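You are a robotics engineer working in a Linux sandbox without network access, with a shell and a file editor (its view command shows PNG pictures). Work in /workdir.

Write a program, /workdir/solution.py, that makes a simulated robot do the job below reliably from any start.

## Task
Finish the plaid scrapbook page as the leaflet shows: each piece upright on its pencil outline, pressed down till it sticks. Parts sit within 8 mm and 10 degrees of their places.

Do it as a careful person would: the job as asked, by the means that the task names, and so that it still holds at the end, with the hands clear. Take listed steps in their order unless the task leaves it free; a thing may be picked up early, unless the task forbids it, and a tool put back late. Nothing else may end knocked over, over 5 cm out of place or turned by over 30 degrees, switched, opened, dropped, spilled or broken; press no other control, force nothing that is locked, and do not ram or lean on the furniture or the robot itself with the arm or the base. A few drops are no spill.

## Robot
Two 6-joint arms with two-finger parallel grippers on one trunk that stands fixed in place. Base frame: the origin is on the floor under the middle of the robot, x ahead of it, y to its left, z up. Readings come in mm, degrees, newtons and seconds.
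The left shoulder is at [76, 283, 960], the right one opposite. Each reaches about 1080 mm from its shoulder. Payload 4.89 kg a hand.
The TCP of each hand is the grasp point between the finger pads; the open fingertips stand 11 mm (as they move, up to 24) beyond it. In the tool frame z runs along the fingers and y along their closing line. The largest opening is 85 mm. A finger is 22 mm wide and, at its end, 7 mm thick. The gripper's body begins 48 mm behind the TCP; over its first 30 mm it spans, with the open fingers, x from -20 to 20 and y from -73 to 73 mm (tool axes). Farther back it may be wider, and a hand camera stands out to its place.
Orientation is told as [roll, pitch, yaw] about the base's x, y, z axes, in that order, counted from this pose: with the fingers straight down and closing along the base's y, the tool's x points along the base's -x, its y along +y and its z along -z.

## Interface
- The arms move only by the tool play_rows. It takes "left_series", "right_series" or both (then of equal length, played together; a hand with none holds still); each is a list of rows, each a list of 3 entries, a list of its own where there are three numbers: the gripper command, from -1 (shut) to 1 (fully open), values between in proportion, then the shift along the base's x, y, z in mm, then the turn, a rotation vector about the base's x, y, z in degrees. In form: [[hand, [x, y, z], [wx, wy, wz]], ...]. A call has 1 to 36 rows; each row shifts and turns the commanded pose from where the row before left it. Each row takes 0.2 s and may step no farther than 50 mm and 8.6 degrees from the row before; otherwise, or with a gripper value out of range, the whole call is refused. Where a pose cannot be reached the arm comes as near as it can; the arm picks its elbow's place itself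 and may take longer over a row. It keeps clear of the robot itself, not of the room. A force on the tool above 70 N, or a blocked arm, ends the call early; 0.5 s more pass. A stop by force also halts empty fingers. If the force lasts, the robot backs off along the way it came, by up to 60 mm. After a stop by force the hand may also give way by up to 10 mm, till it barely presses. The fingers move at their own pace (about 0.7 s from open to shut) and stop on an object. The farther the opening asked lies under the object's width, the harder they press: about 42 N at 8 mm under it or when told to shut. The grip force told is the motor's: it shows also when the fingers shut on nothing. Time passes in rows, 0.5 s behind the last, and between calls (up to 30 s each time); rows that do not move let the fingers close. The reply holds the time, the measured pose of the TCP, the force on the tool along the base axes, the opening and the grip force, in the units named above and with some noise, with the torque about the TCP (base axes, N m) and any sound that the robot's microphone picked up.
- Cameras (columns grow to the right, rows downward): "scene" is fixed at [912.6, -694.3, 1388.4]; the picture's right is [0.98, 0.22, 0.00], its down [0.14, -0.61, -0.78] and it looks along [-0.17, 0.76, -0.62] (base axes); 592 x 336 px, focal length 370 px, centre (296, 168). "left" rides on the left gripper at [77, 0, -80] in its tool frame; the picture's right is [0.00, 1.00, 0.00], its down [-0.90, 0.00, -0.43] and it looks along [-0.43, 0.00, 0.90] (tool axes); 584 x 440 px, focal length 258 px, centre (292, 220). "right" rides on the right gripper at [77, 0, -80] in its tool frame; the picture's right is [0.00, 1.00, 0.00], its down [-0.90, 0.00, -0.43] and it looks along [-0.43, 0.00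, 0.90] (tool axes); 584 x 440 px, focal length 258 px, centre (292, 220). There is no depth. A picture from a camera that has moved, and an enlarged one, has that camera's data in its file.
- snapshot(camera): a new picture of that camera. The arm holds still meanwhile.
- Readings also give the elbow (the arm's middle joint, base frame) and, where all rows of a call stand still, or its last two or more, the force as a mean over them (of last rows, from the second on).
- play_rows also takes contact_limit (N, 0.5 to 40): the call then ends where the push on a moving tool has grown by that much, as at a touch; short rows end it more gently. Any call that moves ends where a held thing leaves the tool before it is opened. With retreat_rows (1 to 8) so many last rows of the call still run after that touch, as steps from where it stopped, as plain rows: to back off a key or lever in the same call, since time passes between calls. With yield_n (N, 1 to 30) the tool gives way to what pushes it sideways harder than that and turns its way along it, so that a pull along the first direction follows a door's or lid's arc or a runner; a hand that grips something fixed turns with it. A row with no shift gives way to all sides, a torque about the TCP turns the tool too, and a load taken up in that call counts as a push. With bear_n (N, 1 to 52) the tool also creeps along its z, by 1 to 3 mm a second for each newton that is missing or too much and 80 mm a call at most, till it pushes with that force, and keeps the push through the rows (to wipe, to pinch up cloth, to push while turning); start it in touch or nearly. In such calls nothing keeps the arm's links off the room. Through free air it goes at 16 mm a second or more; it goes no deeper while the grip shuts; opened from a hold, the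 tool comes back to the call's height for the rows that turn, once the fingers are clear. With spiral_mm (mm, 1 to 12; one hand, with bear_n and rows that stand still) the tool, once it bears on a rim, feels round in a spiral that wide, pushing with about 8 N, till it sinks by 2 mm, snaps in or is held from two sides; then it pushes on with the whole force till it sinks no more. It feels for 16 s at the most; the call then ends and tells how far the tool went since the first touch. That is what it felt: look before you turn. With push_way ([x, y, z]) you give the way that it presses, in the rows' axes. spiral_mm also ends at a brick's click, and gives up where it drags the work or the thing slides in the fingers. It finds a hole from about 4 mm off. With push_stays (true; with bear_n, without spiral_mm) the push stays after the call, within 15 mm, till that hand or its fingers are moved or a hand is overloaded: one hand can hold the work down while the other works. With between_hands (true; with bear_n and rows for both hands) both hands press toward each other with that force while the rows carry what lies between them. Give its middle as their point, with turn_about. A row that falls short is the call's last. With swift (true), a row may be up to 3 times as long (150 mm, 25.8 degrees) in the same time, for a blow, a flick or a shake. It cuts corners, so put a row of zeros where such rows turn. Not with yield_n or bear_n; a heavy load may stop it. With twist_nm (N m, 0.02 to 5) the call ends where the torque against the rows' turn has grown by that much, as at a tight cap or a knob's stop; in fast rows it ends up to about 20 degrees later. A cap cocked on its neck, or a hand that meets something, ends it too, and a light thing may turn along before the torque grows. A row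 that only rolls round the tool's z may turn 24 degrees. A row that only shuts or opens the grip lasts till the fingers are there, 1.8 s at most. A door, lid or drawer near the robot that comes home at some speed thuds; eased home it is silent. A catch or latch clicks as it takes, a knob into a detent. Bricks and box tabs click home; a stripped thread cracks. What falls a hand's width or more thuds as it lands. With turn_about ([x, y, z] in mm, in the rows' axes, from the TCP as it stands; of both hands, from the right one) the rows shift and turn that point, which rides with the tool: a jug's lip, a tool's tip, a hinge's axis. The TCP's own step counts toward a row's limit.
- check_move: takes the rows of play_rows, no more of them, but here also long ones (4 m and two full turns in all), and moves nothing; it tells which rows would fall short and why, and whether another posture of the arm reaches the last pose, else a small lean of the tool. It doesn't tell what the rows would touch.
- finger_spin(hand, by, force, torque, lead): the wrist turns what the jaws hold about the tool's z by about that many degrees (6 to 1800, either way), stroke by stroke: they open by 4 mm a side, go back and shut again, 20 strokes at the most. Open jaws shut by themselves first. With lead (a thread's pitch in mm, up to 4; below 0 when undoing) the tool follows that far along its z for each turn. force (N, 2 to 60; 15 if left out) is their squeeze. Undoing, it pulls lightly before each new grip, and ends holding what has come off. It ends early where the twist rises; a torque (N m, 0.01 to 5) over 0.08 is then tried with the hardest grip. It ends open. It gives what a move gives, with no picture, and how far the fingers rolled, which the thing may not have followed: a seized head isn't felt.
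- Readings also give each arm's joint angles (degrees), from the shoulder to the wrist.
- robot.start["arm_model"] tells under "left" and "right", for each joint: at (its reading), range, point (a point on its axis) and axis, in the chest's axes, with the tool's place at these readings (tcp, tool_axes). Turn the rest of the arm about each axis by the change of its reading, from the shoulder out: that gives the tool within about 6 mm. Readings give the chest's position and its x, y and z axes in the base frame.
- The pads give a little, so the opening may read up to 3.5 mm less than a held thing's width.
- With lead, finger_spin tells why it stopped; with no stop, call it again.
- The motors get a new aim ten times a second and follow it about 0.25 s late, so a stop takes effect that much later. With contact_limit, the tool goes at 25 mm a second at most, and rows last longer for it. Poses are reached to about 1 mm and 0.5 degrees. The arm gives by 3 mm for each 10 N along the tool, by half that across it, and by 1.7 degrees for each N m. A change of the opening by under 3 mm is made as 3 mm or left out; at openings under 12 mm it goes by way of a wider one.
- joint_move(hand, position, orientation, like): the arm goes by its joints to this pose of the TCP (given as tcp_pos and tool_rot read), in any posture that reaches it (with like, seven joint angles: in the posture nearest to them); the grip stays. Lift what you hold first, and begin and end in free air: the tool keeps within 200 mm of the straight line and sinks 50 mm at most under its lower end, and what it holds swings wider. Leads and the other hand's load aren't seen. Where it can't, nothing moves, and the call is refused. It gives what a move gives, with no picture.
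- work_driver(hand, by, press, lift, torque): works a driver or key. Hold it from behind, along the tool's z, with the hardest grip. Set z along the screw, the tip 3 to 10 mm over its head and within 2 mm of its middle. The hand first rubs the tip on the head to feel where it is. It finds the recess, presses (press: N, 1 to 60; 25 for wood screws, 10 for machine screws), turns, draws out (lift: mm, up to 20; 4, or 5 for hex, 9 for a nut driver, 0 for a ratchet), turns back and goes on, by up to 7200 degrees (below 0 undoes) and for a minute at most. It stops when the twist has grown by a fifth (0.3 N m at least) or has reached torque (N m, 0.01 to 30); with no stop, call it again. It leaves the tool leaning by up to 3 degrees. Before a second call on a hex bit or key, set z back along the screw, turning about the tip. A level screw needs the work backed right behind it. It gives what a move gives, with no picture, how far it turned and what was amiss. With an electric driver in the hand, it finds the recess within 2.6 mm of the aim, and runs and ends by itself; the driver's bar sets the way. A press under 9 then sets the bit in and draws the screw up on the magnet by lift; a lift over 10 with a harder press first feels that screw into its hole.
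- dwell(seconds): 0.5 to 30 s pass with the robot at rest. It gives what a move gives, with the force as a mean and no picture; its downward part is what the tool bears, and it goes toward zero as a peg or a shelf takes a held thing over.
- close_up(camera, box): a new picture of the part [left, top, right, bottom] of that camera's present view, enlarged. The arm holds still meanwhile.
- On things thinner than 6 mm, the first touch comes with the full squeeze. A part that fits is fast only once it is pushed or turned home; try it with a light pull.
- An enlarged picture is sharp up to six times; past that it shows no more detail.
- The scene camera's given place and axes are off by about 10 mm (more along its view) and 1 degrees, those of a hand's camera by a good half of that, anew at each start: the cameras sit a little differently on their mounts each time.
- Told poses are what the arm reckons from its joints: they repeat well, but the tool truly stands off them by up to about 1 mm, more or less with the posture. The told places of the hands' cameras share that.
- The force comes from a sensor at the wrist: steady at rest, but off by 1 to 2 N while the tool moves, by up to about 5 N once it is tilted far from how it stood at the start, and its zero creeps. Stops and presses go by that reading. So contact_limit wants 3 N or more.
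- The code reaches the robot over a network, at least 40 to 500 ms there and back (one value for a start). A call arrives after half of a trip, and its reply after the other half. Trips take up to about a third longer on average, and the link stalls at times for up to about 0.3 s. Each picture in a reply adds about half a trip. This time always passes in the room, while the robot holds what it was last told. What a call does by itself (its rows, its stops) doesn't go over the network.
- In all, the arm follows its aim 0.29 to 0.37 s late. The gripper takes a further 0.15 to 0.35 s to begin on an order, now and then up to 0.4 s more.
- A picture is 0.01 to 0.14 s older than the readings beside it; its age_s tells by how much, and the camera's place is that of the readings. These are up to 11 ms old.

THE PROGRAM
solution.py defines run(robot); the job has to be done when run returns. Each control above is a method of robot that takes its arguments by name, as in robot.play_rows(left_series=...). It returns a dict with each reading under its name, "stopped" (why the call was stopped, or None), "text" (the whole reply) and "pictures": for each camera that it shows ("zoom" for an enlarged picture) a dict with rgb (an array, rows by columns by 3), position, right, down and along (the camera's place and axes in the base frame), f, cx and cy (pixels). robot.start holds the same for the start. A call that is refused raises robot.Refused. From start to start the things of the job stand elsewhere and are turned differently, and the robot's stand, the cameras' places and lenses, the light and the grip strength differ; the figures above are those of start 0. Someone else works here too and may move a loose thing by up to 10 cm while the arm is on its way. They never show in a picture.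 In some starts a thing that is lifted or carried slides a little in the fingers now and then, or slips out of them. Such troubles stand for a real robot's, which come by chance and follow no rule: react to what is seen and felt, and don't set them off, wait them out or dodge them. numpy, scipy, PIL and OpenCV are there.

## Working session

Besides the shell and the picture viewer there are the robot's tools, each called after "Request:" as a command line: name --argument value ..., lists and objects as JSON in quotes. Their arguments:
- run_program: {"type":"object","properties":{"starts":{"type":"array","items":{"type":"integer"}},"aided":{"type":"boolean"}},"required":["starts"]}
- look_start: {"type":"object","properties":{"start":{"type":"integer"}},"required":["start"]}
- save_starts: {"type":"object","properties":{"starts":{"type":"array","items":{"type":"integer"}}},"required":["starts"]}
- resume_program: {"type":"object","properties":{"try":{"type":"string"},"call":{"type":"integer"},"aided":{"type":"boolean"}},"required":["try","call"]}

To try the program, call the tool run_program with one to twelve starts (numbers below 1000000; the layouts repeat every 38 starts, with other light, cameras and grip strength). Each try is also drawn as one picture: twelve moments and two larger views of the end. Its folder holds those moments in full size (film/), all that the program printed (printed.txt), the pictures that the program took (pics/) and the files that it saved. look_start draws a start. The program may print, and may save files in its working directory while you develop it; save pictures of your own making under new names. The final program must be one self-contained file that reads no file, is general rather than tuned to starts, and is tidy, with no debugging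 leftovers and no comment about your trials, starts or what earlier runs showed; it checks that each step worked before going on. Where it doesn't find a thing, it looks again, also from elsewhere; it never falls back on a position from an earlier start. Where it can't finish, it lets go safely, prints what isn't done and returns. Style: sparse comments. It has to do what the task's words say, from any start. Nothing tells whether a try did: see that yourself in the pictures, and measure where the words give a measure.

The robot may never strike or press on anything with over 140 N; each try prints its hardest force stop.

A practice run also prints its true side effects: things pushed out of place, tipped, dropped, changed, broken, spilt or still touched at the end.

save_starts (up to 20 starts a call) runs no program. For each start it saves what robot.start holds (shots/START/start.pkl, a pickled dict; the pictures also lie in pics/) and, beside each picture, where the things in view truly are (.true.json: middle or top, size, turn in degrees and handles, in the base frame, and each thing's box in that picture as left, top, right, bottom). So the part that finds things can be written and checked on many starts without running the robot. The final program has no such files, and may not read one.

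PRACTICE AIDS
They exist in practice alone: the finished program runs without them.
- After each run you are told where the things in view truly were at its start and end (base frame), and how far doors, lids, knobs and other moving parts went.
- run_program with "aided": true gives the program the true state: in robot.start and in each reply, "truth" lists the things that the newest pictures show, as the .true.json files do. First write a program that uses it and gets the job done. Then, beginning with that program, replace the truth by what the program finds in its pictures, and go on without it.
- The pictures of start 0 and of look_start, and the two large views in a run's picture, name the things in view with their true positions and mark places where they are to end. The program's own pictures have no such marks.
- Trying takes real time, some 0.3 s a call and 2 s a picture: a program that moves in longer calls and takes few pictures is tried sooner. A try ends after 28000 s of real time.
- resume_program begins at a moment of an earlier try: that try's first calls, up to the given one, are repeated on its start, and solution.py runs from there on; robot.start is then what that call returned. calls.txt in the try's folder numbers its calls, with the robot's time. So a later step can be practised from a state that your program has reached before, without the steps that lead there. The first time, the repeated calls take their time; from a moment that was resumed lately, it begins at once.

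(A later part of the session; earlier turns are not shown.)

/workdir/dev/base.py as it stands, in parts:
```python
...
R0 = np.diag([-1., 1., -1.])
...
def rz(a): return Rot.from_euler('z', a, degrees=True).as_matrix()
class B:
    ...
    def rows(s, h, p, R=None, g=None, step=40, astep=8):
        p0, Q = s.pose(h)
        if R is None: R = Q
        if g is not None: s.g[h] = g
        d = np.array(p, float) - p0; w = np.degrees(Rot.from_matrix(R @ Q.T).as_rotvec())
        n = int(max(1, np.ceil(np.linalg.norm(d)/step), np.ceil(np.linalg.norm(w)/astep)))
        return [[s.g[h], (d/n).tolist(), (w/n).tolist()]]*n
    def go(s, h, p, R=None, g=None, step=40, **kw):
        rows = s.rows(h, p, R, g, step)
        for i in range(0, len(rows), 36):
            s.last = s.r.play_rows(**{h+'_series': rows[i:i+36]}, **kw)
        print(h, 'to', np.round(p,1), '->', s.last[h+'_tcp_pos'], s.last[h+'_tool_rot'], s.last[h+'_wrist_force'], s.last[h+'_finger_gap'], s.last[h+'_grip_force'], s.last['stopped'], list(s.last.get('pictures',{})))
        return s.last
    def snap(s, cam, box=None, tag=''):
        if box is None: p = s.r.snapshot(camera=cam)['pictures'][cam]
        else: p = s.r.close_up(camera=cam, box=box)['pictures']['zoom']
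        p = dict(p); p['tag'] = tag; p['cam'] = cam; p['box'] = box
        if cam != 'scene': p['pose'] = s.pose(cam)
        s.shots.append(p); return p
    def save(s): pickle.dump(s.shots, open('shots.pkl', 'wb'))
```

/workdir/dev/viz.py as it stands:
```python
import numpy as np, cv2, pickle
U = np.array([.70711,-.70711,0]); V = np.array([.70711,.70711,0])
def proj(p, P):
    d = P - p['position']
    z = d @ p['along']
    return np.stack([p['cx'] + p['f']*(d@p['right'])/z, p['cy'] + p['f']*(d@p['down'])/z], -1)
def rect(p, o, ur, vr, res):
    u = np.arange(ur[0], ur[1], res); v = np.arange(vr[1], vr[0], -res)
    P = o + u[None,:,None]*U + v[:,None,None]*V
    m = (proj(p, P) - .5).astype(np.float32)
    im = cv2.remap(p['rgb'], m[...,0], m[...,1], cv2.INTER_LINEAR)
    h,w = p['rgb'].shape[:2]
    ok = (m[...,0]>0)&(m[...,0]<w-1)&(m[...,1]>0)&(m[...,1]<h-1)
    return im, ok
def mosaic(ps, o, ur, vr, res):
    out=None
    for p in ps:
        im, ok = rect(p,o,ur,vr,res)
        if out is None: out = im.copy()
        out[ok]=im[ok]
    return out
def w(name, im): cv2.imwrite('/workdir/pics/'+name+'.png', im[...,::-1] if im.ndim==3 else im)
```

View /workdir/pics/a.png

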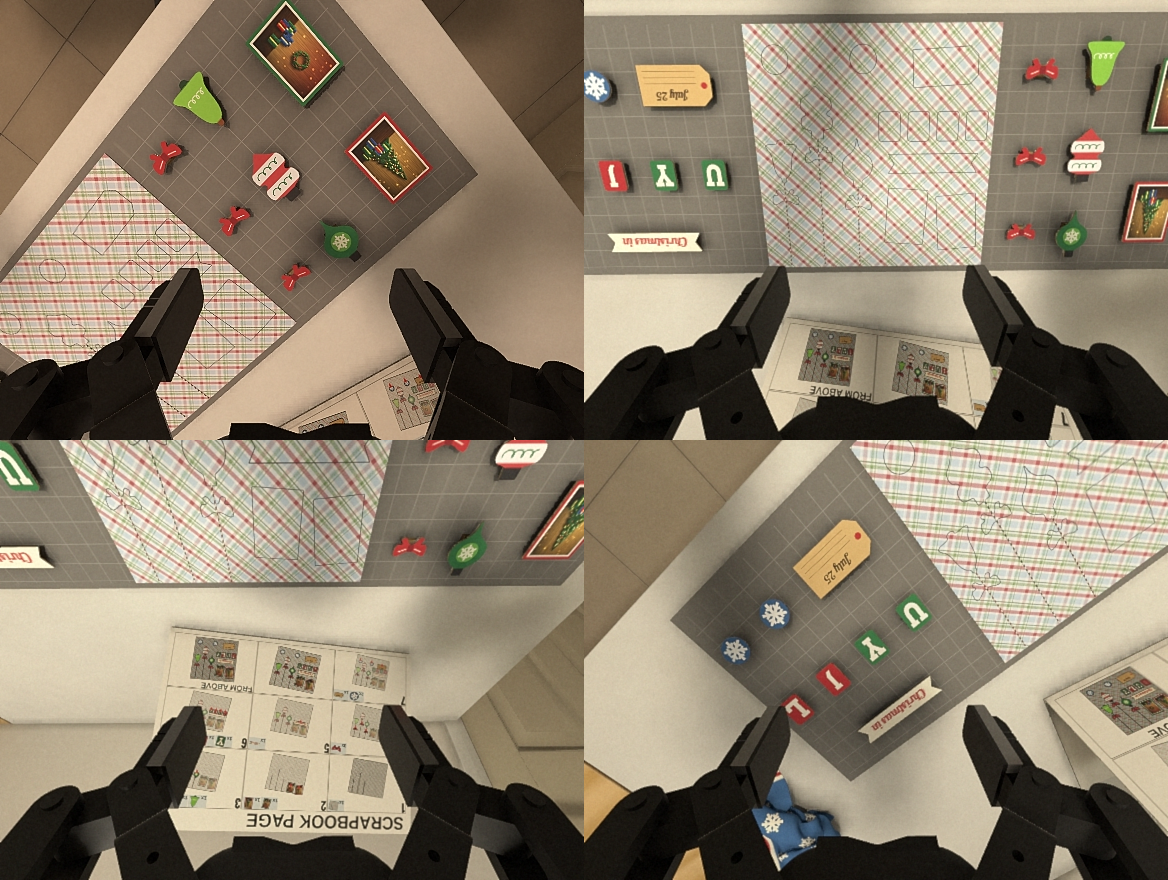

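View /workdir/pics/page.png

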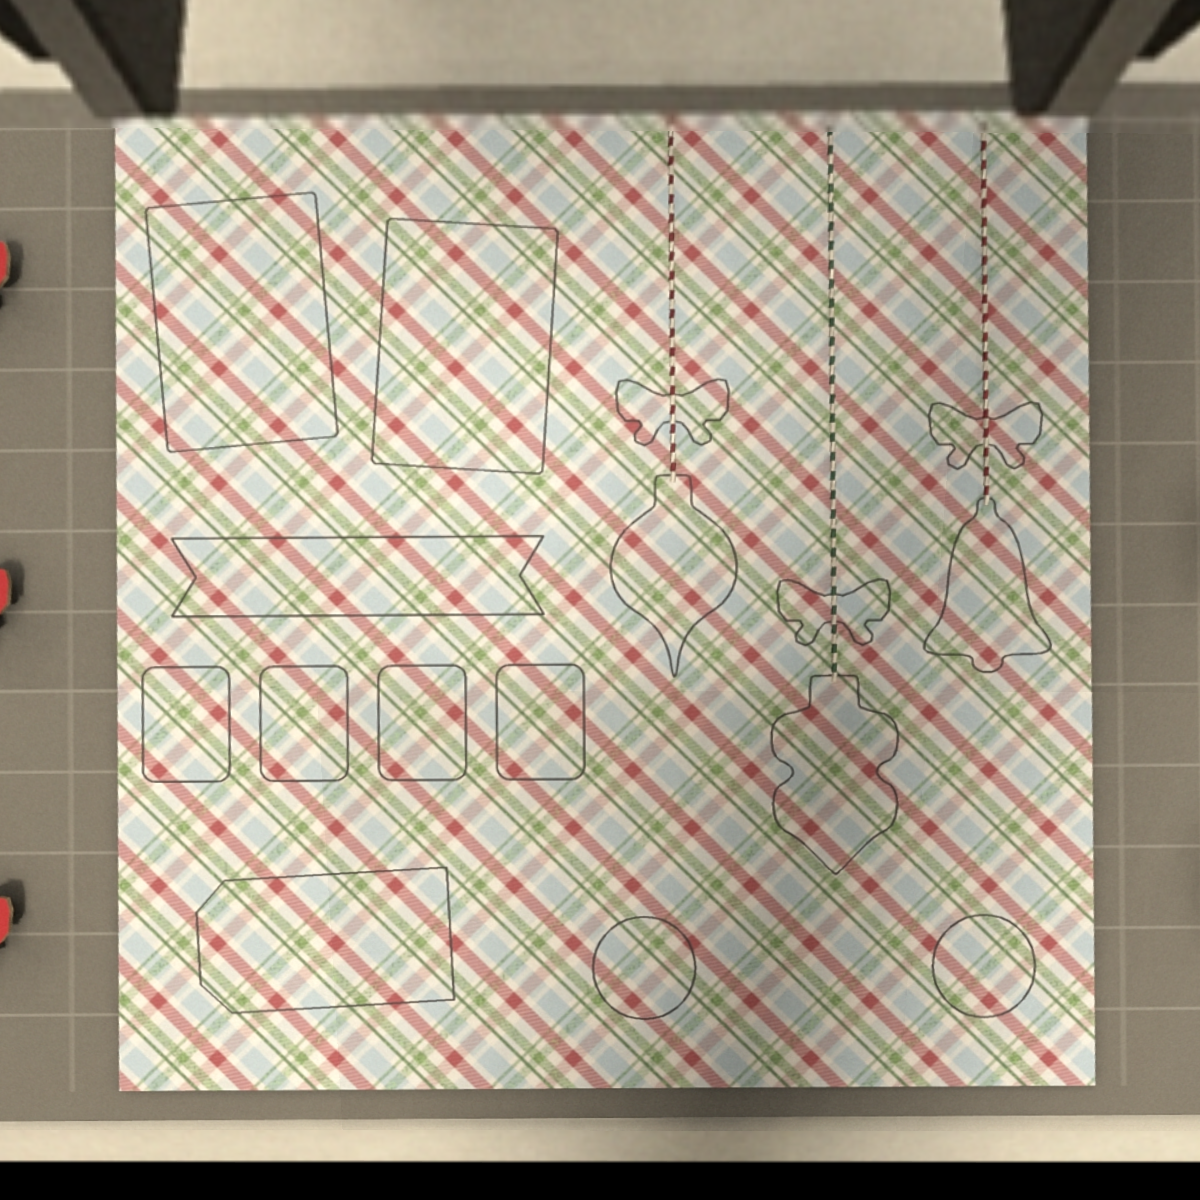

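View /workdir/pics/lg.png

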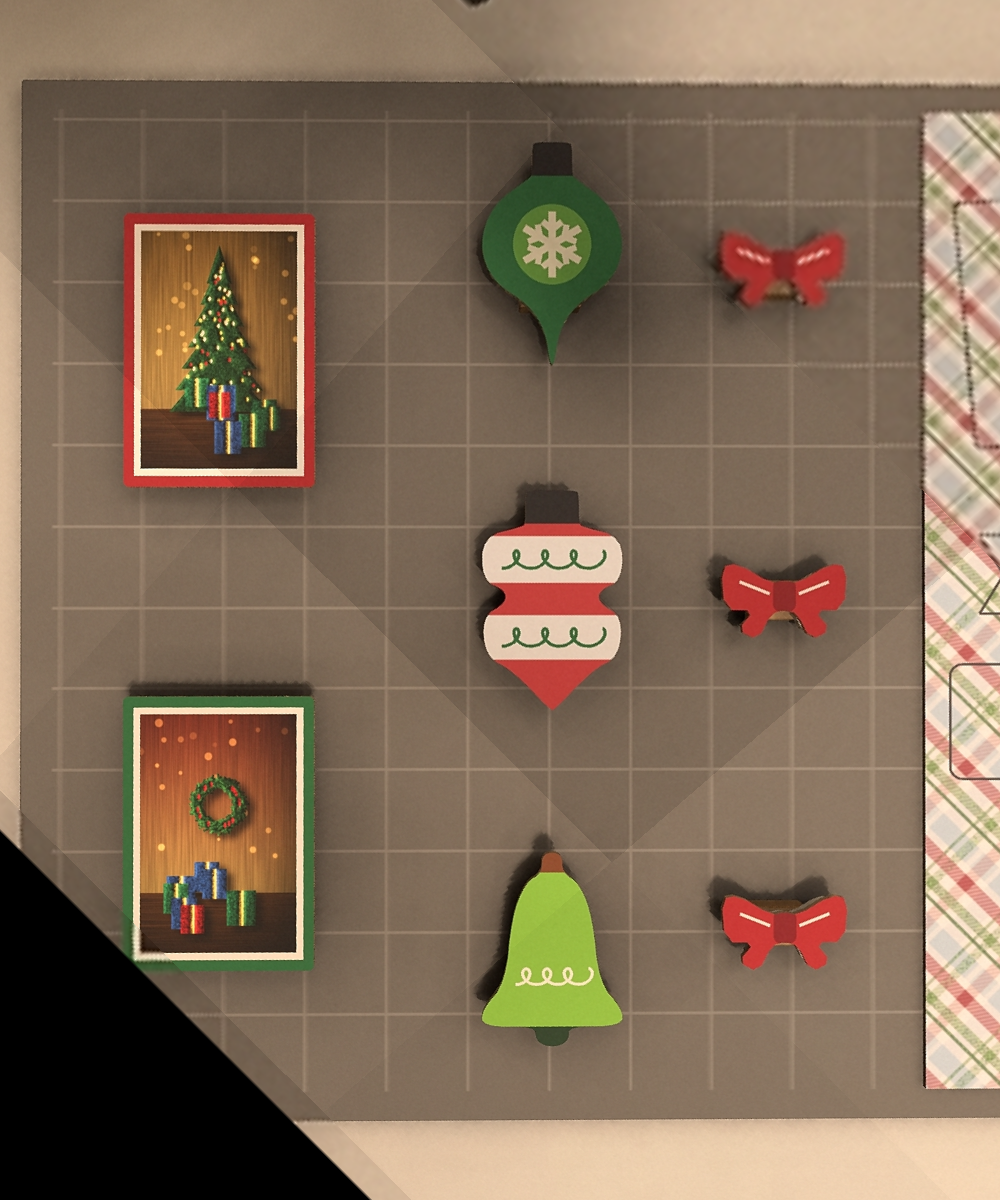

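View /workdir/pics/rg.png

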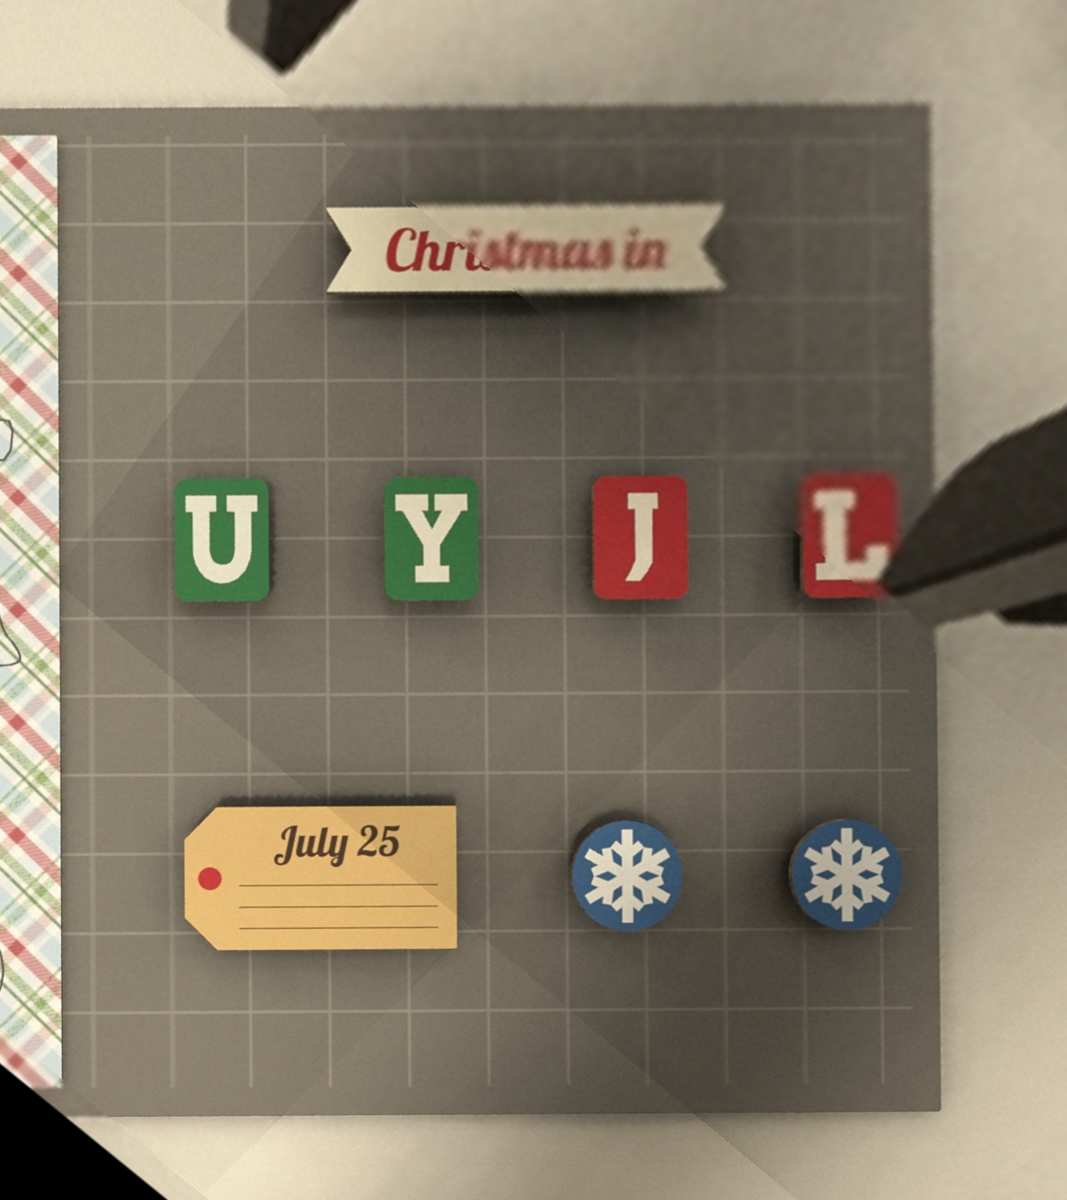

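```bash
cd /workdir; cat > dev/e2.py <<'E'
def ry(a): return Rot.from_euler('y', a, degrees=True).as_matrix()
def run(robot):
    b = B(robot)
    ban = [t for t in robot.start['truth'] if t['name']=='title banner'][0]
    U = np.array([.7071,-.7071,0]); V = np.array([.7071,.7071,0])
    o = np.array(ban['centre']) - 300*U - 110*V
    def at(u,v,z): return o + u*U + v*V + [0,0,z]
    def zoom(h, P, half, tag):
        p = b.shots[-1]
        p = [s for s in b.shots if s['box'] is None and s['cam']==h][-1]
        d = P - p['position']; z = d@p['along']
        x = p['cx']+p['f']*(d@p['right'])/z; y = p['cy']+p['f']*(d@p['down'])/z
        r = half*p['f']/z
        box = [int(max(0,x-r*1.33)), int(max(0,y-r)), int(min(584,x+r*1.33)), int(min(440,y+r))]
        try: b.snap(h, box, tag)
        except robot.Refused as e: print(e)
    b.go('left', at(-420,-60,260), rz(0)@R0)
    R = rz(45) @ ry(-25) @ R0
    r = b.go('right', at(-60,60,250), R)
    b.snap('right', tag='leaflet')
    for y in (185,235,290):
        for x in (170,245,320):
            b.snap('right', [x,y,x+98,y+74], 'leaflet')
    R = rz(45) @ ry(-50) @ R0
    r = b.go('right', at(0,-230,200), R)
    r = b.go('right', at(230,-230,200), R)
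    r = b.go('right', at(230,-200,20), R)
    b.snap('right', tag='side')
    for P in (at(235,-85,0), at(330,-85,0), at(205,20,0), at(300,110,0)):
        zoom('right', P, 45, 'side')
    r = b.go('right', at(230,-230,200), R)
    r = b.go('right', at(200,-140,200), rz(0)@R0)
    r = b.go('right', at(200,-140,40), rz(0)@R0, g=-1)
    r = b.go('right', at(200,-140,-20), step=2, contact_limit=5)
    print(r['text'])
    r = robot.dwell(seconds=1); print(r['text'])
    b.snap('right', tag='touch')
    r = b.go('right', at(200,-140,40), g=1)
    r = b.go('right', at(0,-100,40), rz(0)@R0, g=-1)
    r = b.go('right', at(0,-100,-20), step=2, contact_limit=5)
    r = robot.dwell(seconds=1); print(r['text'])
    r = b.go('right', at(0,-100,40), g=1)
    r = b.go('right', at(0,-100,-20), step=2, contact_limit=5)
    r = robot.dwell(seconds=1); print(r['text'])
    r = b.go('right', at(0,-100,80), g=1)
    for P,R in ((at(300,110,5), rz(45)@R0),(at(400,20,5), rz(45)@R0),(at(300,110,5), rz(-45)@ry(-30)@R0)):
        r = robot.check_move(right_series=b.rows('right', P, R))
        print({k:v for k,v in r.items()})
    b.save()
E
cat dev/base.py dev/e2.py > solution.py
```

```text
(no output)
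```

Request:
run_program --starts '[1]' --aided true

```text
start 1: the program ran to its end; ended at 48 s after 37 calls; force stops 0; side effects: none; picture: runs/006_start1/film.png
truly, at the start (base frame, mm): chipboard bauble middle [566.0, 290.0, 755.0], turned -45.0 degrees; striped ornament middle [492.0, 216.0, 755.0], turned -45.0 degrees; chipboard bell middle [417.0, 141.0, 755.0], turned -45.0 degrees; chipboard bow middle [611.0, 237.0, 755.0], turned -45.0 degrees; chipboard bow middle [541.0, 166.0, 755.0], turned -45.0 degrees; chipboard bow middle [470.0, 95.0, 755.0], turned -45.0 degrees; matted snapshot middle [474.0, 339.0, 755.0], turned -45.0 degrees; matted snapshot middle [371.0, 237.0, 755.0], turned -45.0 degrees; title banner middle [972.0, -110.0, 755.0], turned -45.0 degrees; letter j tile middle [933.0, -198.0, 755.0], turned -45.0 degrees; letter u tile middle [841.0, -106.0, 755.0], turned -45.0 degrees; letter l tile middle [979.0, -244.0, 755.0], turned -45.0 degrees; letter y tile middle [887.0, -152.0, 755.0], turned -45.0 degrees; date tag middle [788.0, -202.0, 755.0], turned -45.0 degrees; snowflake disc middle [856.0, -269.0, 755.0], turned -45.0 degrees; snowflake disc middle [904.0, -317.0, 755.0], turned -45.0 degrees
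truly, at the end (base frame, mm): chipboard bauble middle [566.0, 290.0, 755.0], turned -45.0 degrees; striped ornament middle [492.0, 216.0, 755.0], turned -45.0 degrees; chipboard bell middle [417.0, 141.0, 755.0], turned -45.0 degrees; chipboard bow middle [611.0, 237.0, 755.0], turned -45.0 degrees; chipboard bow middle [541.0, 166.0, 755.0], turned -45.0 degrees; chipboard bow middle [470.0, 95.0, 755.0], turned -45.0 degrees; matted snapshot middle [474.0, 339.0, 755.0], turned -45.0 degrees; matted snapshot middle [371.0, 237.0, 755.0], turned -45.0 degrees; title banner middle [972.0, -110.0, 755.0], turned -45.0 degrees; letter j tile middle [933.0, -198.0, 755.0], turned -45.0 degrees; letter u tile middle [841.0, -106.0, 755.0], turned -45.0 degrees; letter l tile middle [979.0, -244.0, 755.0], turned -45.0 degrees; letter y tile middle [887.0, -152.0, 755.0], turned -45.0 degrees; date tag middle [788.0, -202.0, 755.0], turned -45.0 degrees; snowflake disc middle [856.0, -269.0, 755.0], turned -45.0 degrees; snowflake disc middle [904.0, -317.0, 755.0], turned -45.0 degrees
5.0], 'size': [34.0, 34.0, 5.0], 'yaw': -45.0, 'tilt': 0, 'foot_top_z': [753.0, 758.0]}], 'pictures': {}}
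{'stopped': None, 'text': 'every row is in reach', 'every row is in reach': '', 'truth': [{'name': 'chipboard bauble', 'centre': [566.0, 290.0, 755.0], 'size': [42.0, 66.0, 5.0], 'yaw': -45.0, 'tilt': 0, 'foot_top_z': [753.0, 758.0]}, {'name': 'striped ornament', 'centre': [492.0, 216.0, 755.0], 'size': [42.0, 66.0, 5.0], 'yaw': -45.0, 'tilt': 0, 'foot_top_z': [753.0, 758.0]}, {'name': 'chipboard bell', 'centre': [417.0, 141.0, 755.0], 'size': [42.0, 58.0, 5.0], 'yaw': -45.0, 'tilt': 0, 'foot_top_z': [753.0, 758.0]}, {'name': 'chipboard bow', 'centre': [611.0, 237.0, 755.0], 'size': [38.0, 22.0, 5.0], 'yaw': -45.0, 'tilt': 0, 'foot_top_z': [753.0, 758.0]}, {'name': 'chipboard bow', 'centre': [541.0, 166.0, 755.0], 'size': [38.0, 22.0, 5.0], 'yaw': -45.0, 'tilt': 0, 'foot_top_z': [753.0, 758.0]}, {'name': 'chipboard bow', 'centre': [470.0, 95.0, 755.0], 'size': [38.0, 22.0, 5.0], 'yaw': -45.0, 'tilt': 0, 'foot_top_z': [753.0, 758.0]}, {'name': 'matted snapshot', 'centre': [474.0, 339.0, 755.0], 'size': [57.0, 82.0, 5.0], 'yaw': -45.0, 'tilt': 0, 'foot_top_z': [753.0, 758.0]}, {'name': 'matted snapshot', 'centre': [371.0, 237.0, 755.0], 'size': [57.0, 82.0, 5.0], 'yaw': -45.0, 'tilt': 0, 'foot_top_z': [753.0, 758.0]}, {'name': 'title banner', 'centre': [972.0, -110.0, 755.0], 'size': [124.0, 26.0, 5.0], 'yaw': -45.0, 'tilt': 0, 'foot_top_z': [753.0, 758.0]}, {'name': 'letter j tile', 'centre': [933.0, -198.0, 755.0], 'size': [29.0, 38.0, 5.0], 'yaw': -45.0, 'tilt': 0, 'foot_top_z': [753.0, 758.0]}, {'name': 'letter u tile', 'centre': [841.0, -106.0, 755.0], 'size': [29.0, 38.0, 5.0], 'yaw': -45.0, 'tilt': 0, 'foot_top_z': [753.0, 758.0]}, {'name': 'letter l tile', 'centre': [979.0, -244.0, 755.0], 'size': [29.0, 38.0, 5.0], 'yaw': -45.0, 'tilt': 0, 'foot_top_z': [753.0, 758.0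]}, {'name': 'letter y tile', 'centre': [887.0, -152.0, 755.0], 'size': [29.0, 38.0, 5.0], 'yaw': -45.0, 'tilt': 0, 'foot_top_z': [753.0, 758.0]}, {'name': 'date tag', 'centre': [788.0, -202.0, 755.0], 'size': [84.0, 44.0, 5.0], 'yaw': -45.0, 'tilt': 0, 'foot_top_z': [753.0, 758.0]}, {'name': 'snowflake disc', 'centre': [856.0, -269.0, 755.0], 'size': [34.0, 34.0, 5.0], 'yaw': -45.0, 'tilt': 0, 'foot_top_z': [753.0, 758.0]}, {'name': 'snowflake disc', 'centre': [904.0, -317.0, 755.0], 'size': [34.0, 34.0, 5.0], 'yaw': -45.0, 'tilt': 0, 'foot_top_z': [753.0, 758.0]}], 'pictures': {}}
```

```bash
cd /workdir; cut -c1-700 runs/006_start1/printed.txt | grep -v -e '^left_' -e chest; python -c "
import sys; sys.path.insert(0,'dev')
from viz import *
S=pickle.load(open('runs/006_start1/shots.pkl','rb'))
L=[s['rgb'][::-1,::-1] for s in S if s['tag']=='leaflet' and s['box'] is not None][::-1]
w('a',np.vstack([np.hstack(L[i:i+3]) for i in (0,3,6)]))
L=[s['rgb'][::-1,::-1] for s in S if s['tag'] in('side','touch')]
L+= [L[0]*0]*(6-len(L))
w('b',np.vstack([np.hstack(L[i:i+3]) for i in (0,3)]))
"
```

```text
left to [ 342.7  278.9 1015. ] -> [342.7, 278.4, 1014.4] [0.0, -0.2, 0.0] [0.4, -0.1, 0.1] 85.1 0.1 None []
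right to [ 682.1  109.2 1005. ] -> [682.1, 109.6, 1005.5] [-0.3, -24.8, 45.0] [-0.7, 0.0, -0.3] 85.1 0.1 None []
right to [ 519.5 -138.3  955. ] -> [519.3, -138.8, 955.4] [0.2, -50.3, 44.8] [-0.4, -0.1, -0.4] 85.1 0.0 None []
right to [ 682.1 -300.9  955. ] -> [682.3, -300.8, 954.5] [0.0, -49.9, 45.3] [-0.5, -0.7, -0.2] 85.1 0.0 None []
right to [ 703.3 -279.7  775. ] -> [703.5, -279.6, 775.0] [-0.1, -49.9, 45.0] [-0.2, -0.7, 0.1] 85.1 0.0 None []
right to [ 682.1 -300.9  955. ] -> [681.2, -301.2, 955.0] [0.0, -49.9, 44.8] [-0.2, -0.5, -0.9] 85.1 0.1 None []
right to [ 724.5 -216.1  955. ] -> [725.3, -215.5, 954.8] [0.0, -0.3, 0.0] [0.1, -0.2, 0.0] 85.1 0.1 None []
right to [ 724.5 -216.1  795. ] -> [725.0, -215.8, 795.9] [0.0, 0.2, 0.0] [0.5, -0.3, -0.1] 0.0 30.2 None []
right to [ 724.5 -216.1  735. ] -> [724.0, -215.9, 769.6] [0.0, 0.1, 0.0] [-0.3, 0.6, 0.8] 0.0 30.7 stopped in row 16 (right hand): the force on the tool changed by as much as was asked; the commanded pose now lies on the row's line, as far along as the tool got []
time_s: 25.8
right_tcp_pos: [724.0, -215.9, 769.6]
right_tool_rot: [0.0, 0.1, 0.0]
right_wrist_force: [-0.3, 0.6, 0.8]
right_moment: [-0.07, -0.09, 0.0]
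right_finger_gap: 0.0
right_grip_force: 30.7
right_joint angles: [6.0, 42.8, 0.0, 88.7, 131.4, 90.0, 5.9]
right_elbow: [347.0, -383.1, 1272.0]
right joints allow a turn about the tool's z of: [170.0, -180.0]
stopped in row 16 (right hand): the force on the tool changed by as much as was asked; the commanded pose now lies on the row's line, as far along as the tool got
time_s: 27.5
right_tcp_pos: [724.0, -215.9, 769.6]
right_tool_rot: [0.0, 0.2, 0.0]
right_wrist_force: [-0.5, 0.2, -0.4]
right_mean force: [-0.47, 0.26, -0.16]
right_moment: [-0.03, -0.07, 0.0]
right_finger_gap: 0.0
right_grip_force: 31.0
right_joint angles: [6.0, 42.8, 0.0, 88.7, 131.4, 90.0, 5.9]
right_elbow: [347.0, -383.1, 1272.0]
right to [ 724.5 -216.1  795. ] -> [724.9, -216.2, 795.1] [0.0, 0.0, 0.0] [-0.2, -0.2, -0.8] 85.1 0.1 None []
right to [611.4 -46.4 795. ] -> [611.5, -46.3, 795.0] [0.3, 0.0, 0.0] [-0.4, 0.0, -0.1] 0.0 27.3 None []
right to [611.4 -46.4 735. ] -> [611.3, -46.6, 771.4] [0.4, 0.0, 0.0] [0.1, -0.2, 0.8] 0.0 27.5 stopped in row 15 (right hand): the force on the tool changed by as much as was asked; the commanded pose now lies on the row's line, as far along as the tool got []
time_s: 37.0
right_tcp_pos: [611.3, -46.6, 771.5]
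right_tool_rot: [0.4, 0.0, 0.0]
right_wrist_force: [-0.2, -0.3, 0.3]
right_mean force: [-0.05, -0.2, 0.42]
right_moment: [0.05, -0.03, 0.02]
right_finger_gap: 0.0
right_grip_force: 27.5
right_joint angles: [22.4, 39.6, 0.0, 94.7, 134.5, 89.6, 22.4]
right_elbow: [308.1, -309.9, 1286.9]
right to [611.4 -46.4 795. ] -> [611.4, -46.3, 795.4] [0.5, -0.1, 0.0] [-0.7, -0.1, -0.2] 85.1 0.0 None []
right to [611.4 -46.4 735. ] -> [611.3, -46.5, 758.8] [0.4, -0.1, 0.0] [-0.7, 0.5, 0.3] 85.1 0.2 stopped in row 22 (right hand): the force on the tool changed by as much as was asked; the commanded pose now lies on the row's line, as far along as the tool got []
time_s: 45.6
right_tcp_pos: [611.3, -46.5, 758.8]
right_tool_rot: [0.3, -0.1, 0.0]
right_wrist_force: [-0.9, 0.1, -0.5]
right_mean force: [-0.98, 0.06, -0.25]
right_moment: [-0.05, -0.11, 0.0]
right_finger_gap: 85.1
right_grip_force: 0.1
right_joint angles: [22.4, 40.9, 0.0, 94.9, 135.9, 89.8, 22.4]
right_elbow: [314.3, -307.0, 1281.1]
right to [611.4 -46.4 835. ] -> [611.7, -46.2, 834.5] [0.3, -0.1, 0.0] [0.4, -0.1, -0.1] 85.1 0.0 None []
{'stopped': None, 'text': 'right hand would fall short: row 9, 10 (row 9: joint 3 at its end (1 is at the shoulder); short by 6.0 mm and 1.0 degrees; no clear posture reaches the last pose from here; it does with the tool turned by [21.0, -21.0, 0.0] degrees about the base axes)', 'right hand would fall short': 'row 9, 10 (row 9: joint 3 at its end (1 is at the shoulder); short by 6.0 mm and 1.0 degrees; no clear posture reaches the last pose from here; it does with the tool turned by [21.0, -21.0, 0.0] degrees about the base axes)', 'truth': [{'name': 'chipboard bauble', 'centre': [566.0, 290.0, 755.0], 'size': [42.0, 66.0, 5.0], 'yaw': -45.0, 'tilt': 0, 'foot_top_z': [753.0, 758.0]}, {'nam
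{'stopped': None, 'text': 'right hand would fall short: row 11 (row 11: joint 3 at its end (1 is at the shoulder); short by 11.0 mm and 1.0 degrees; no clear posture reaches the last pose from here; it does with the tool turned by [21.0, -21.0, 0.0] degrees about the base axes)', 'right hand would fall short': 'row 11 (row 11: joint 3 at its end (1 is at the shoulder); short by 11.0 mm and 1.0 degrees; no clear posture reaches the last pose from here; it does with the tool turned by [21.0, -21.0, 0.0] degrees about the base axes)', 'truth': [{'name': 'chipboard bauble', 'centre': [566.0, 290.0, 755.0], 'size': [42.0, 66.0, 5.0], 'yaw': -45.0, 'tilt': 0, 'foot_top_z': [753.0, 758.0]}, {'name'
{'stopped': None, 'text': 'every row is in reach', 'every row is in reach': '', 'truth': [{'name': 'chipboard bauble', 'centre': [566.0, 290.0, 755.0], 'size': [42.0, 66.0, 5.0], 'yaw': -45.0, 'tilt': 0, 'foot_top_z': [753.0, 758.0]}, {'name': 'striped ornament', 'centre': [492.0, 216.0, 755.0], 'size': [42.0, 66.0, 5.0], 'yaw': -45.0, 'tilt': 0, 'foot_top_z': [753.0, 758.0]}, {'name': 'chipboard bell', 'centre': [417.0, 141.0, 755.0], 'size': [42.0, 58.0, 5.0], 'yaw': -45.0, 'tilt': 0, 'foot_top_z': [753.0, 758.0]}, {'name': 'chipboard bow', 'centre': [611.0, 237.0, 755.0], 'size': [38.0, 22.0, 5.0], 'yaw': -45.0, 'tilt': 0, 'foot_top_z': [753.0, 758.0]}, {'name': 'chipboard bow', 'centre':
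```

View /workdir/pics/a.png

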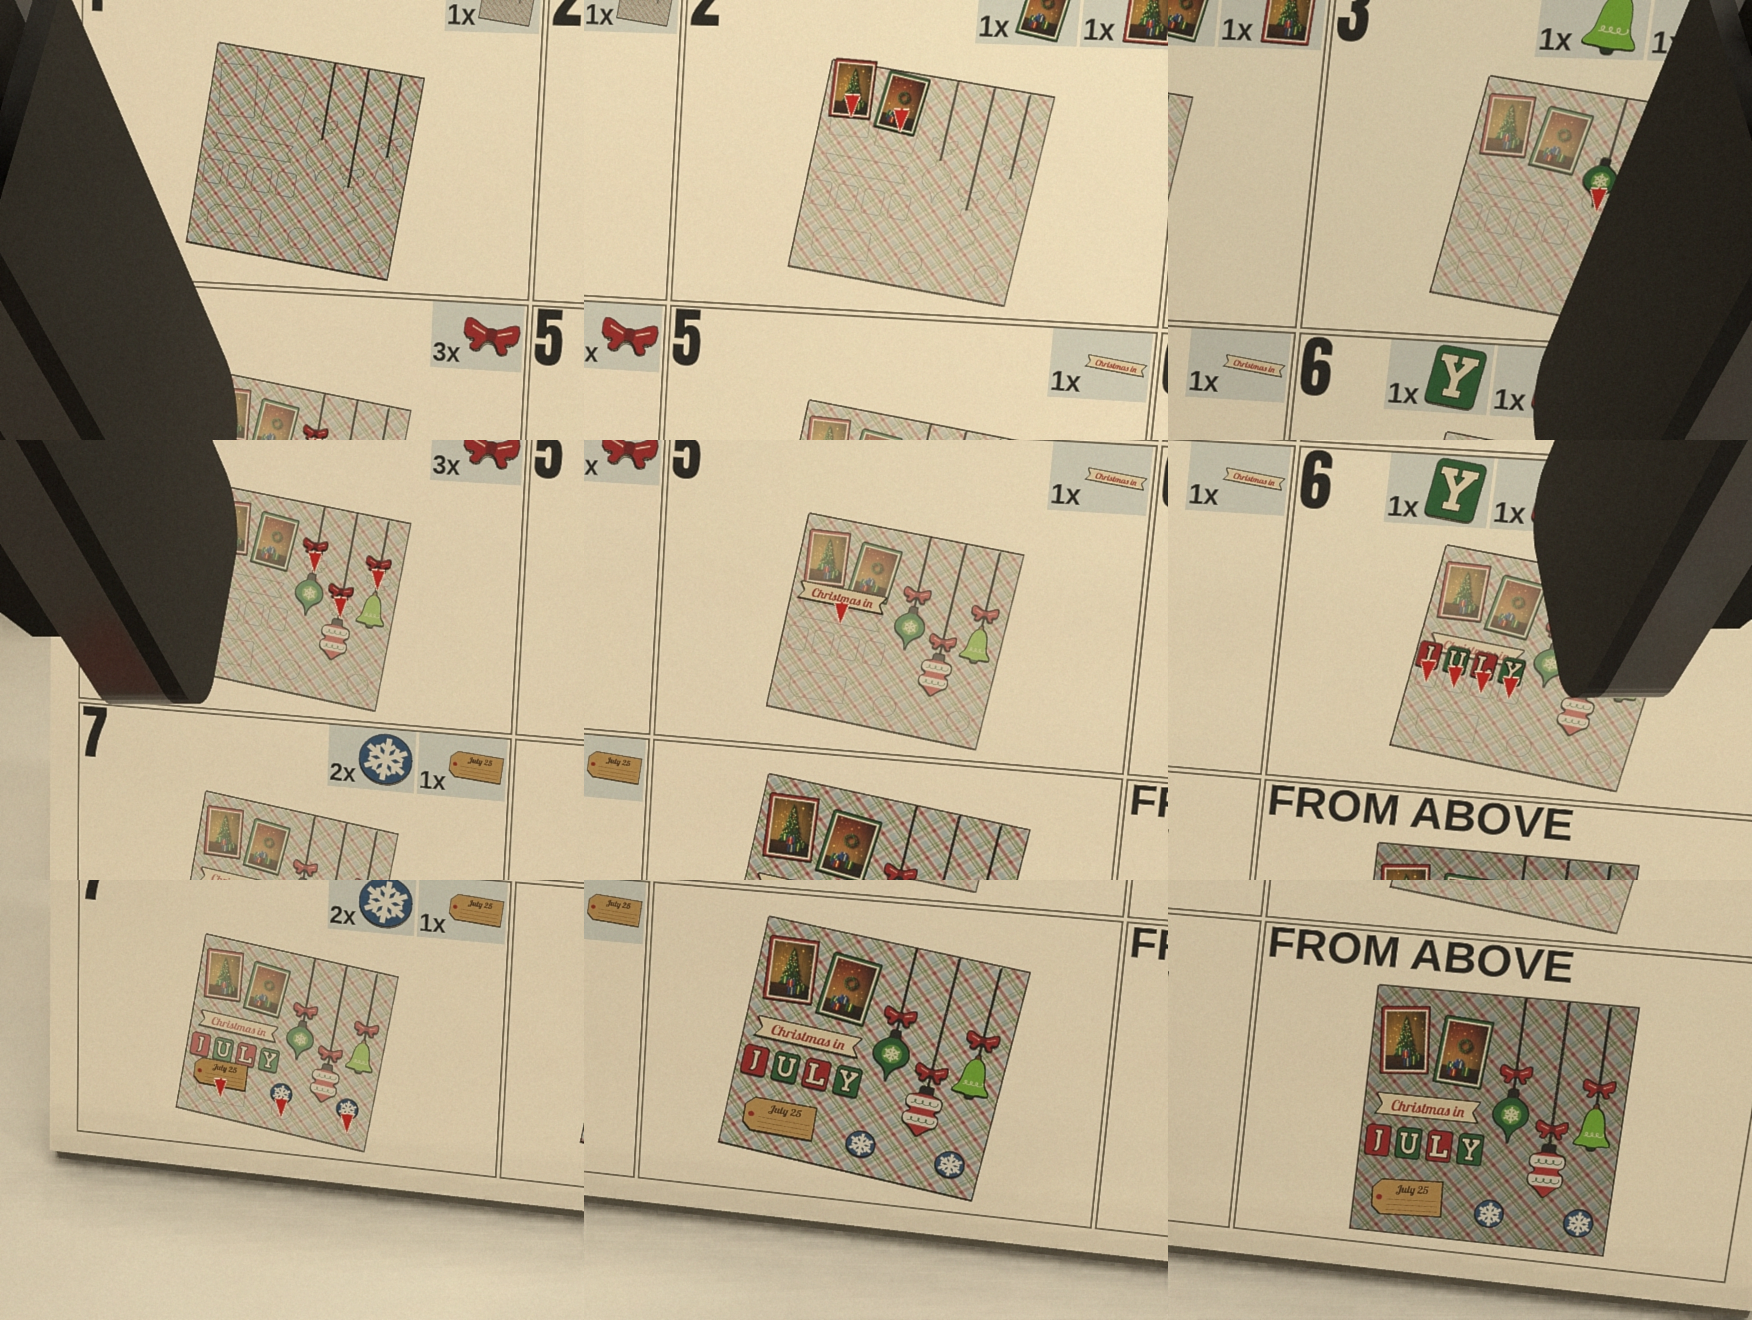

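View /workdir/pics/b.png

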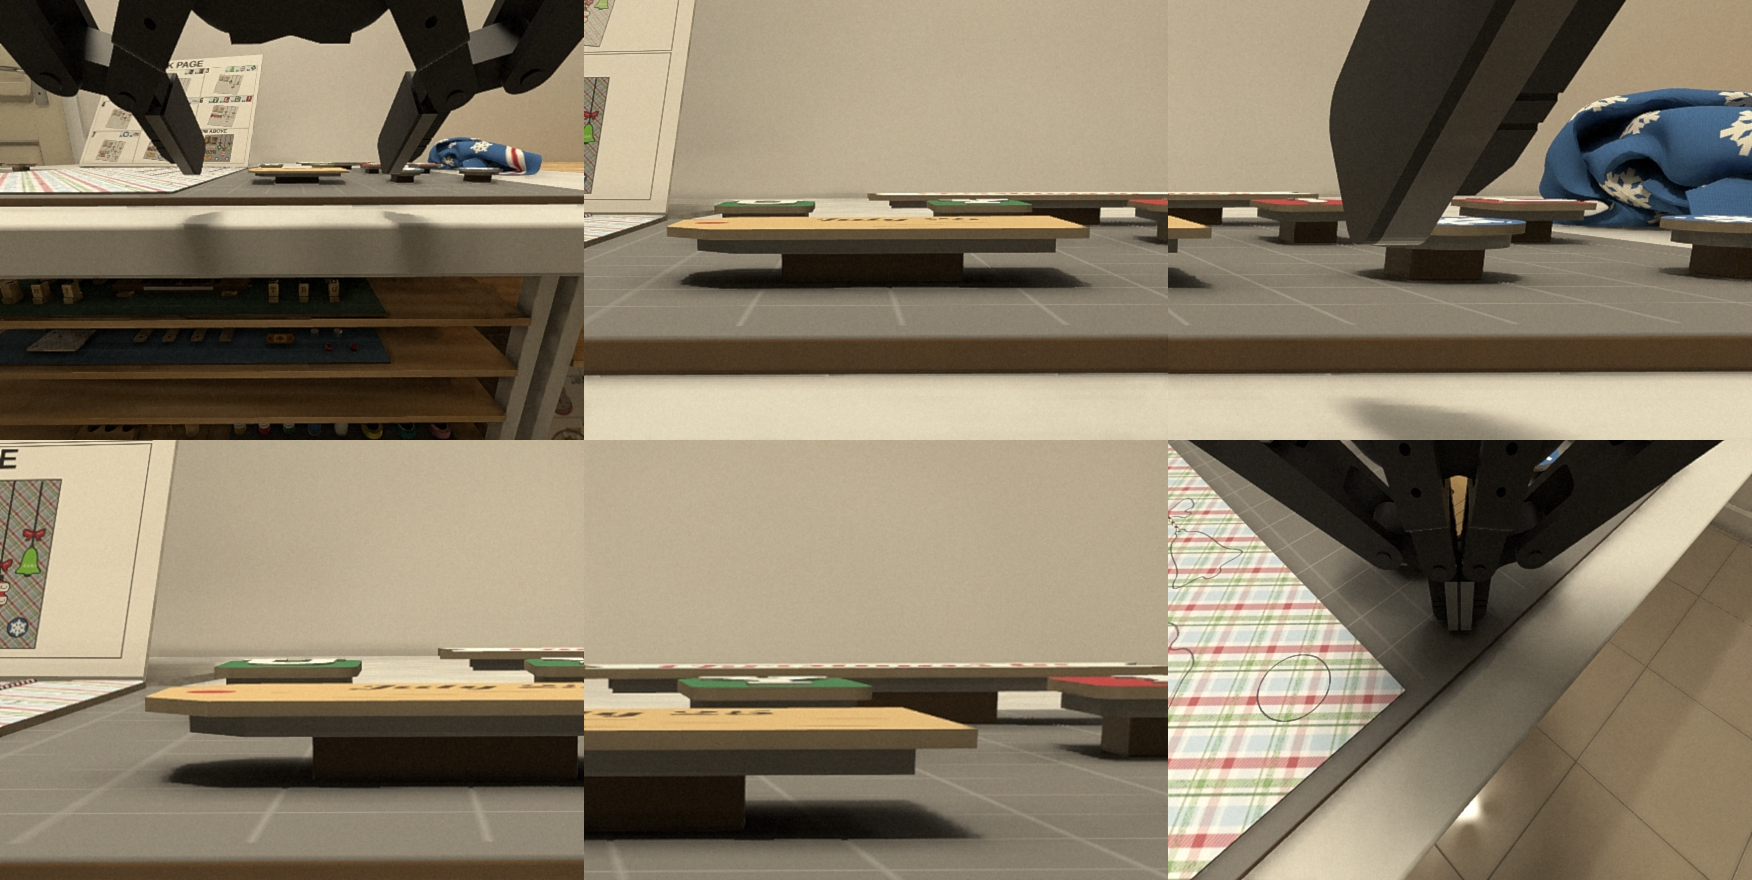

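```bash
cd /workdir; cat > dev/base.py <<'E'
import numpy as np, cv2, pickle
from scipy.spatial.transform import Rotation as Rot
R0 = np.diag([-1., 1., -1.])
U = np.array([.70711,-.70711,0]); V = np.array([.70711,.70711,0]); Z=np.array([0,0,1.])
def rot_of(rpy): return Rot.from_euler('xyz', rpy, degrees=True).as_matrix() @ R0
def att(yaw, tilt=0): return rot_of([0, tilt, yaw])
def ext(gap): return np.sqrt(57.5**2-(gap/2-5.5)**2)-33
class A:
    def __init__(s, b, side):
        s.b=b; s.h=side; s.gap=85; s.yaw=0; s.sync()
    def sync(s):
        s.p=np.array(s.b.last[s.h+'_tcp_pos'],float); r=s.b.last[s.h+'_tool_rot']
        s.R=rot_of(r); s.tilt=r[1]; s.yaw+= (r[2]-s.yaw+180)%360-180
    def get(s,k): return s.b.last[s.h+'_'+k]
    def go(s, p=None, yaw=None, tilt=None, gap=None, step=40, rest=0, quiet=False, **kw):
        p=s.p if p is None else np.array(p,float); yaw=s.yaw if yaw is None else yaw; tilt=s.tilt if tilt is None else tilt
        if gap is not None: s.gap=gap
        g=float(np.clip(s.gap/42.5-1,-1,1))
        n=int(max(1,np.ceil(np.linalg.norm(p-s.p)/step),np.ceil(np.hypot(yaw-s.yaw,tilt-s.tilt)/7.5)))
        rows=[]; Q=s.R
        for i in range(1,n+1):
            R=att(s.yaw+(yaw-s.yaw)*i/n, s.tilt+(tilt-s.tilt)*i/n)
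            rows.append([g,((p-s.p)/n).tolist(),np.degrees(Rot.from_matrix(R@Q.T).as_rotvec()).tolist()]); Q=R
        rows+=[[g,[0,0,0],[0,0,0]]]*rest
        s.p,s.yaw,s.tilt,s.R=p,yaw,tilt,Q
        for i in range(0,len(rows),36):
            s.b.last=r=s.b.r.play_rows(**{s.h+'_series':rows[i:i+36]},**kw)
            if r['stopped']: s.sync(); break
        extra=[l for l in r['text'].split('\n') if not l.startswith(('left_','right_','time_s','chest','stopped in row','right joints','left joints'))]
        if not quiet: print(s.h,'t',r['time_s'],'to',np.round(p,1),round(yaw,1),round(tilt,1),'->',s.get('tcp_pos'),s.get('tool_rot'),'F',s.get('wrist_force'),'gap',s.get('finger_gap'),s.get('grip_force'),(r['stopped'] or '')[:70],extra)
        return r
    def view(s, cam, yaw, tilt, **kw):
        return s.go(np.array(cam)-att(yaw,tilt)@[77,0,-80.], yaw, tilt, **kw)
    def snap(s, box=None, tag=''):
        if box is None: r=s.b.r.snapshot(camera=s.h); p=r['pictures'][s.h]
        else: r=s.b.r.close_up(camera=s.h, box=box); p=r['pictures']['zoom']
        p=dict(p); p['tag']=tag; p['cam']=s.h; p['box']=box; p['pose']=(np.array(s.get('tcp_pos')),s.get('tool_rot')); p['gap']=s.get('finger_gap'); p['truth']=r.get('truth'); p['keys']=list(r)
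        s.b.shots.append(p); return p
    def zoom(s,P,half,tag=''):
        R=s.R; d=R.T@(P-s.p)-[77,0,-80]
        z=d@[-.43,0,.903]; x=292+257.8*d[1]/z; y=220+257.8*(d@[-.903,0,-.43])/z; r=half*257.8/z
        return s.snap([int(max(0,x-r*1.33)),int(max(0,y-r)),int(min(584,x+r*1.33)),int(min(440,y+r))],tag)
class B:
    def __init__(s, robot):
        s.r=robot; s.last=robot.start; s.shots=[]; s.L=A(s,'left'); s.Rt=A(s,'right')
        s.T=robot.start['truth']
        ban=[t for t in s.T if t['name']=='title banner'][0]
        s.o=np.array(ban['centre'])-300*U-110*V; s.o[2]=747.5
    def at(s,u,v,z): return s.o+u*U+v*V+z*Z
    def save(s): pickle.dump(s.shots, open('shots.pkl','wb'))
E
cat > dev/e3.py <<'E'
def run(robot):
    b=B(robot); L,R=b.L,b.Rt
    L.go([400,330,1100],0,0,rest=1)
    for a in (R,L):
        a.go(gap=85)
        for (u,v,z,yaw,tilt) in ((0,0,360,45,12),(0,-130,300,45,-10),(-20,0,340,-45,12),(-130,0,300,-45,-10),(0,0,350,135,10),(0,0,280,90,10),(0,-30,220,45,5)):
            a.view(b.at(u,v,z),yaw,tilt,rest=2)
            a.snap(tag='cal')
            if z in(360,): 
                for u in (-80,80):
                    for v in (-100,0,100): a.zoom(b.at(u,v,0),70,'page')
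        if a is R:
            for (u,v,half) in ((300,110,55),(205,20,30),(270,20,30),(335,20,30),(400,20,30),(235,-85,40),(330,-85,30),(398,-85,30)):
                if u in (300,): a.view(b.at(290,30,260),135,15,rest=2); a.snap(tag='over')
                a.zoom(b.at(u,v,10),half,'piece')
            a.view(b.at(0,-60,200),45,0)
            for gap,yaw,tilt in ((0,45,0),(26,45,0),(40,45,0),(57,45,0),(70,45,0),(85,45,0),(30,135,0),(30,135,10),(30,135,20),(30,135,30),(30,135,40)):
                a.go(b.at(0,-60,45),yaw,tilt,gap=gap,rest=3,quiet=True)
                a.go(b.at(0,-60,ext(gap)+6),quiet=True)
                a.go(b.at(0,-60,0),step=1.5,contact_limit=4)
                a.snap(tag='touch')
                a.go(b.at(0,-60,45),quiet=True)
            a.go(b.at(0,-60,200),45,0,gap=85)
            a.go([400,-330,1100],0,0)
        else:
            a.view(b.at(-290,-10,300),45,15,rest=2); a.snap(tag='over')
            for (u,v,half) in ((-370,75,50),(-370,-70,50),(-270,105,45),(-270,0,45),(-270,-105,45),(-200,100,30),(-200,0,30),(-200,-100,30)):
                a.zoom(b.at(u,v,10),half,'piece')
    b.save()
E
cat dev/base.py dev/e3.py > solution.py
```

```text
(no output)
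```

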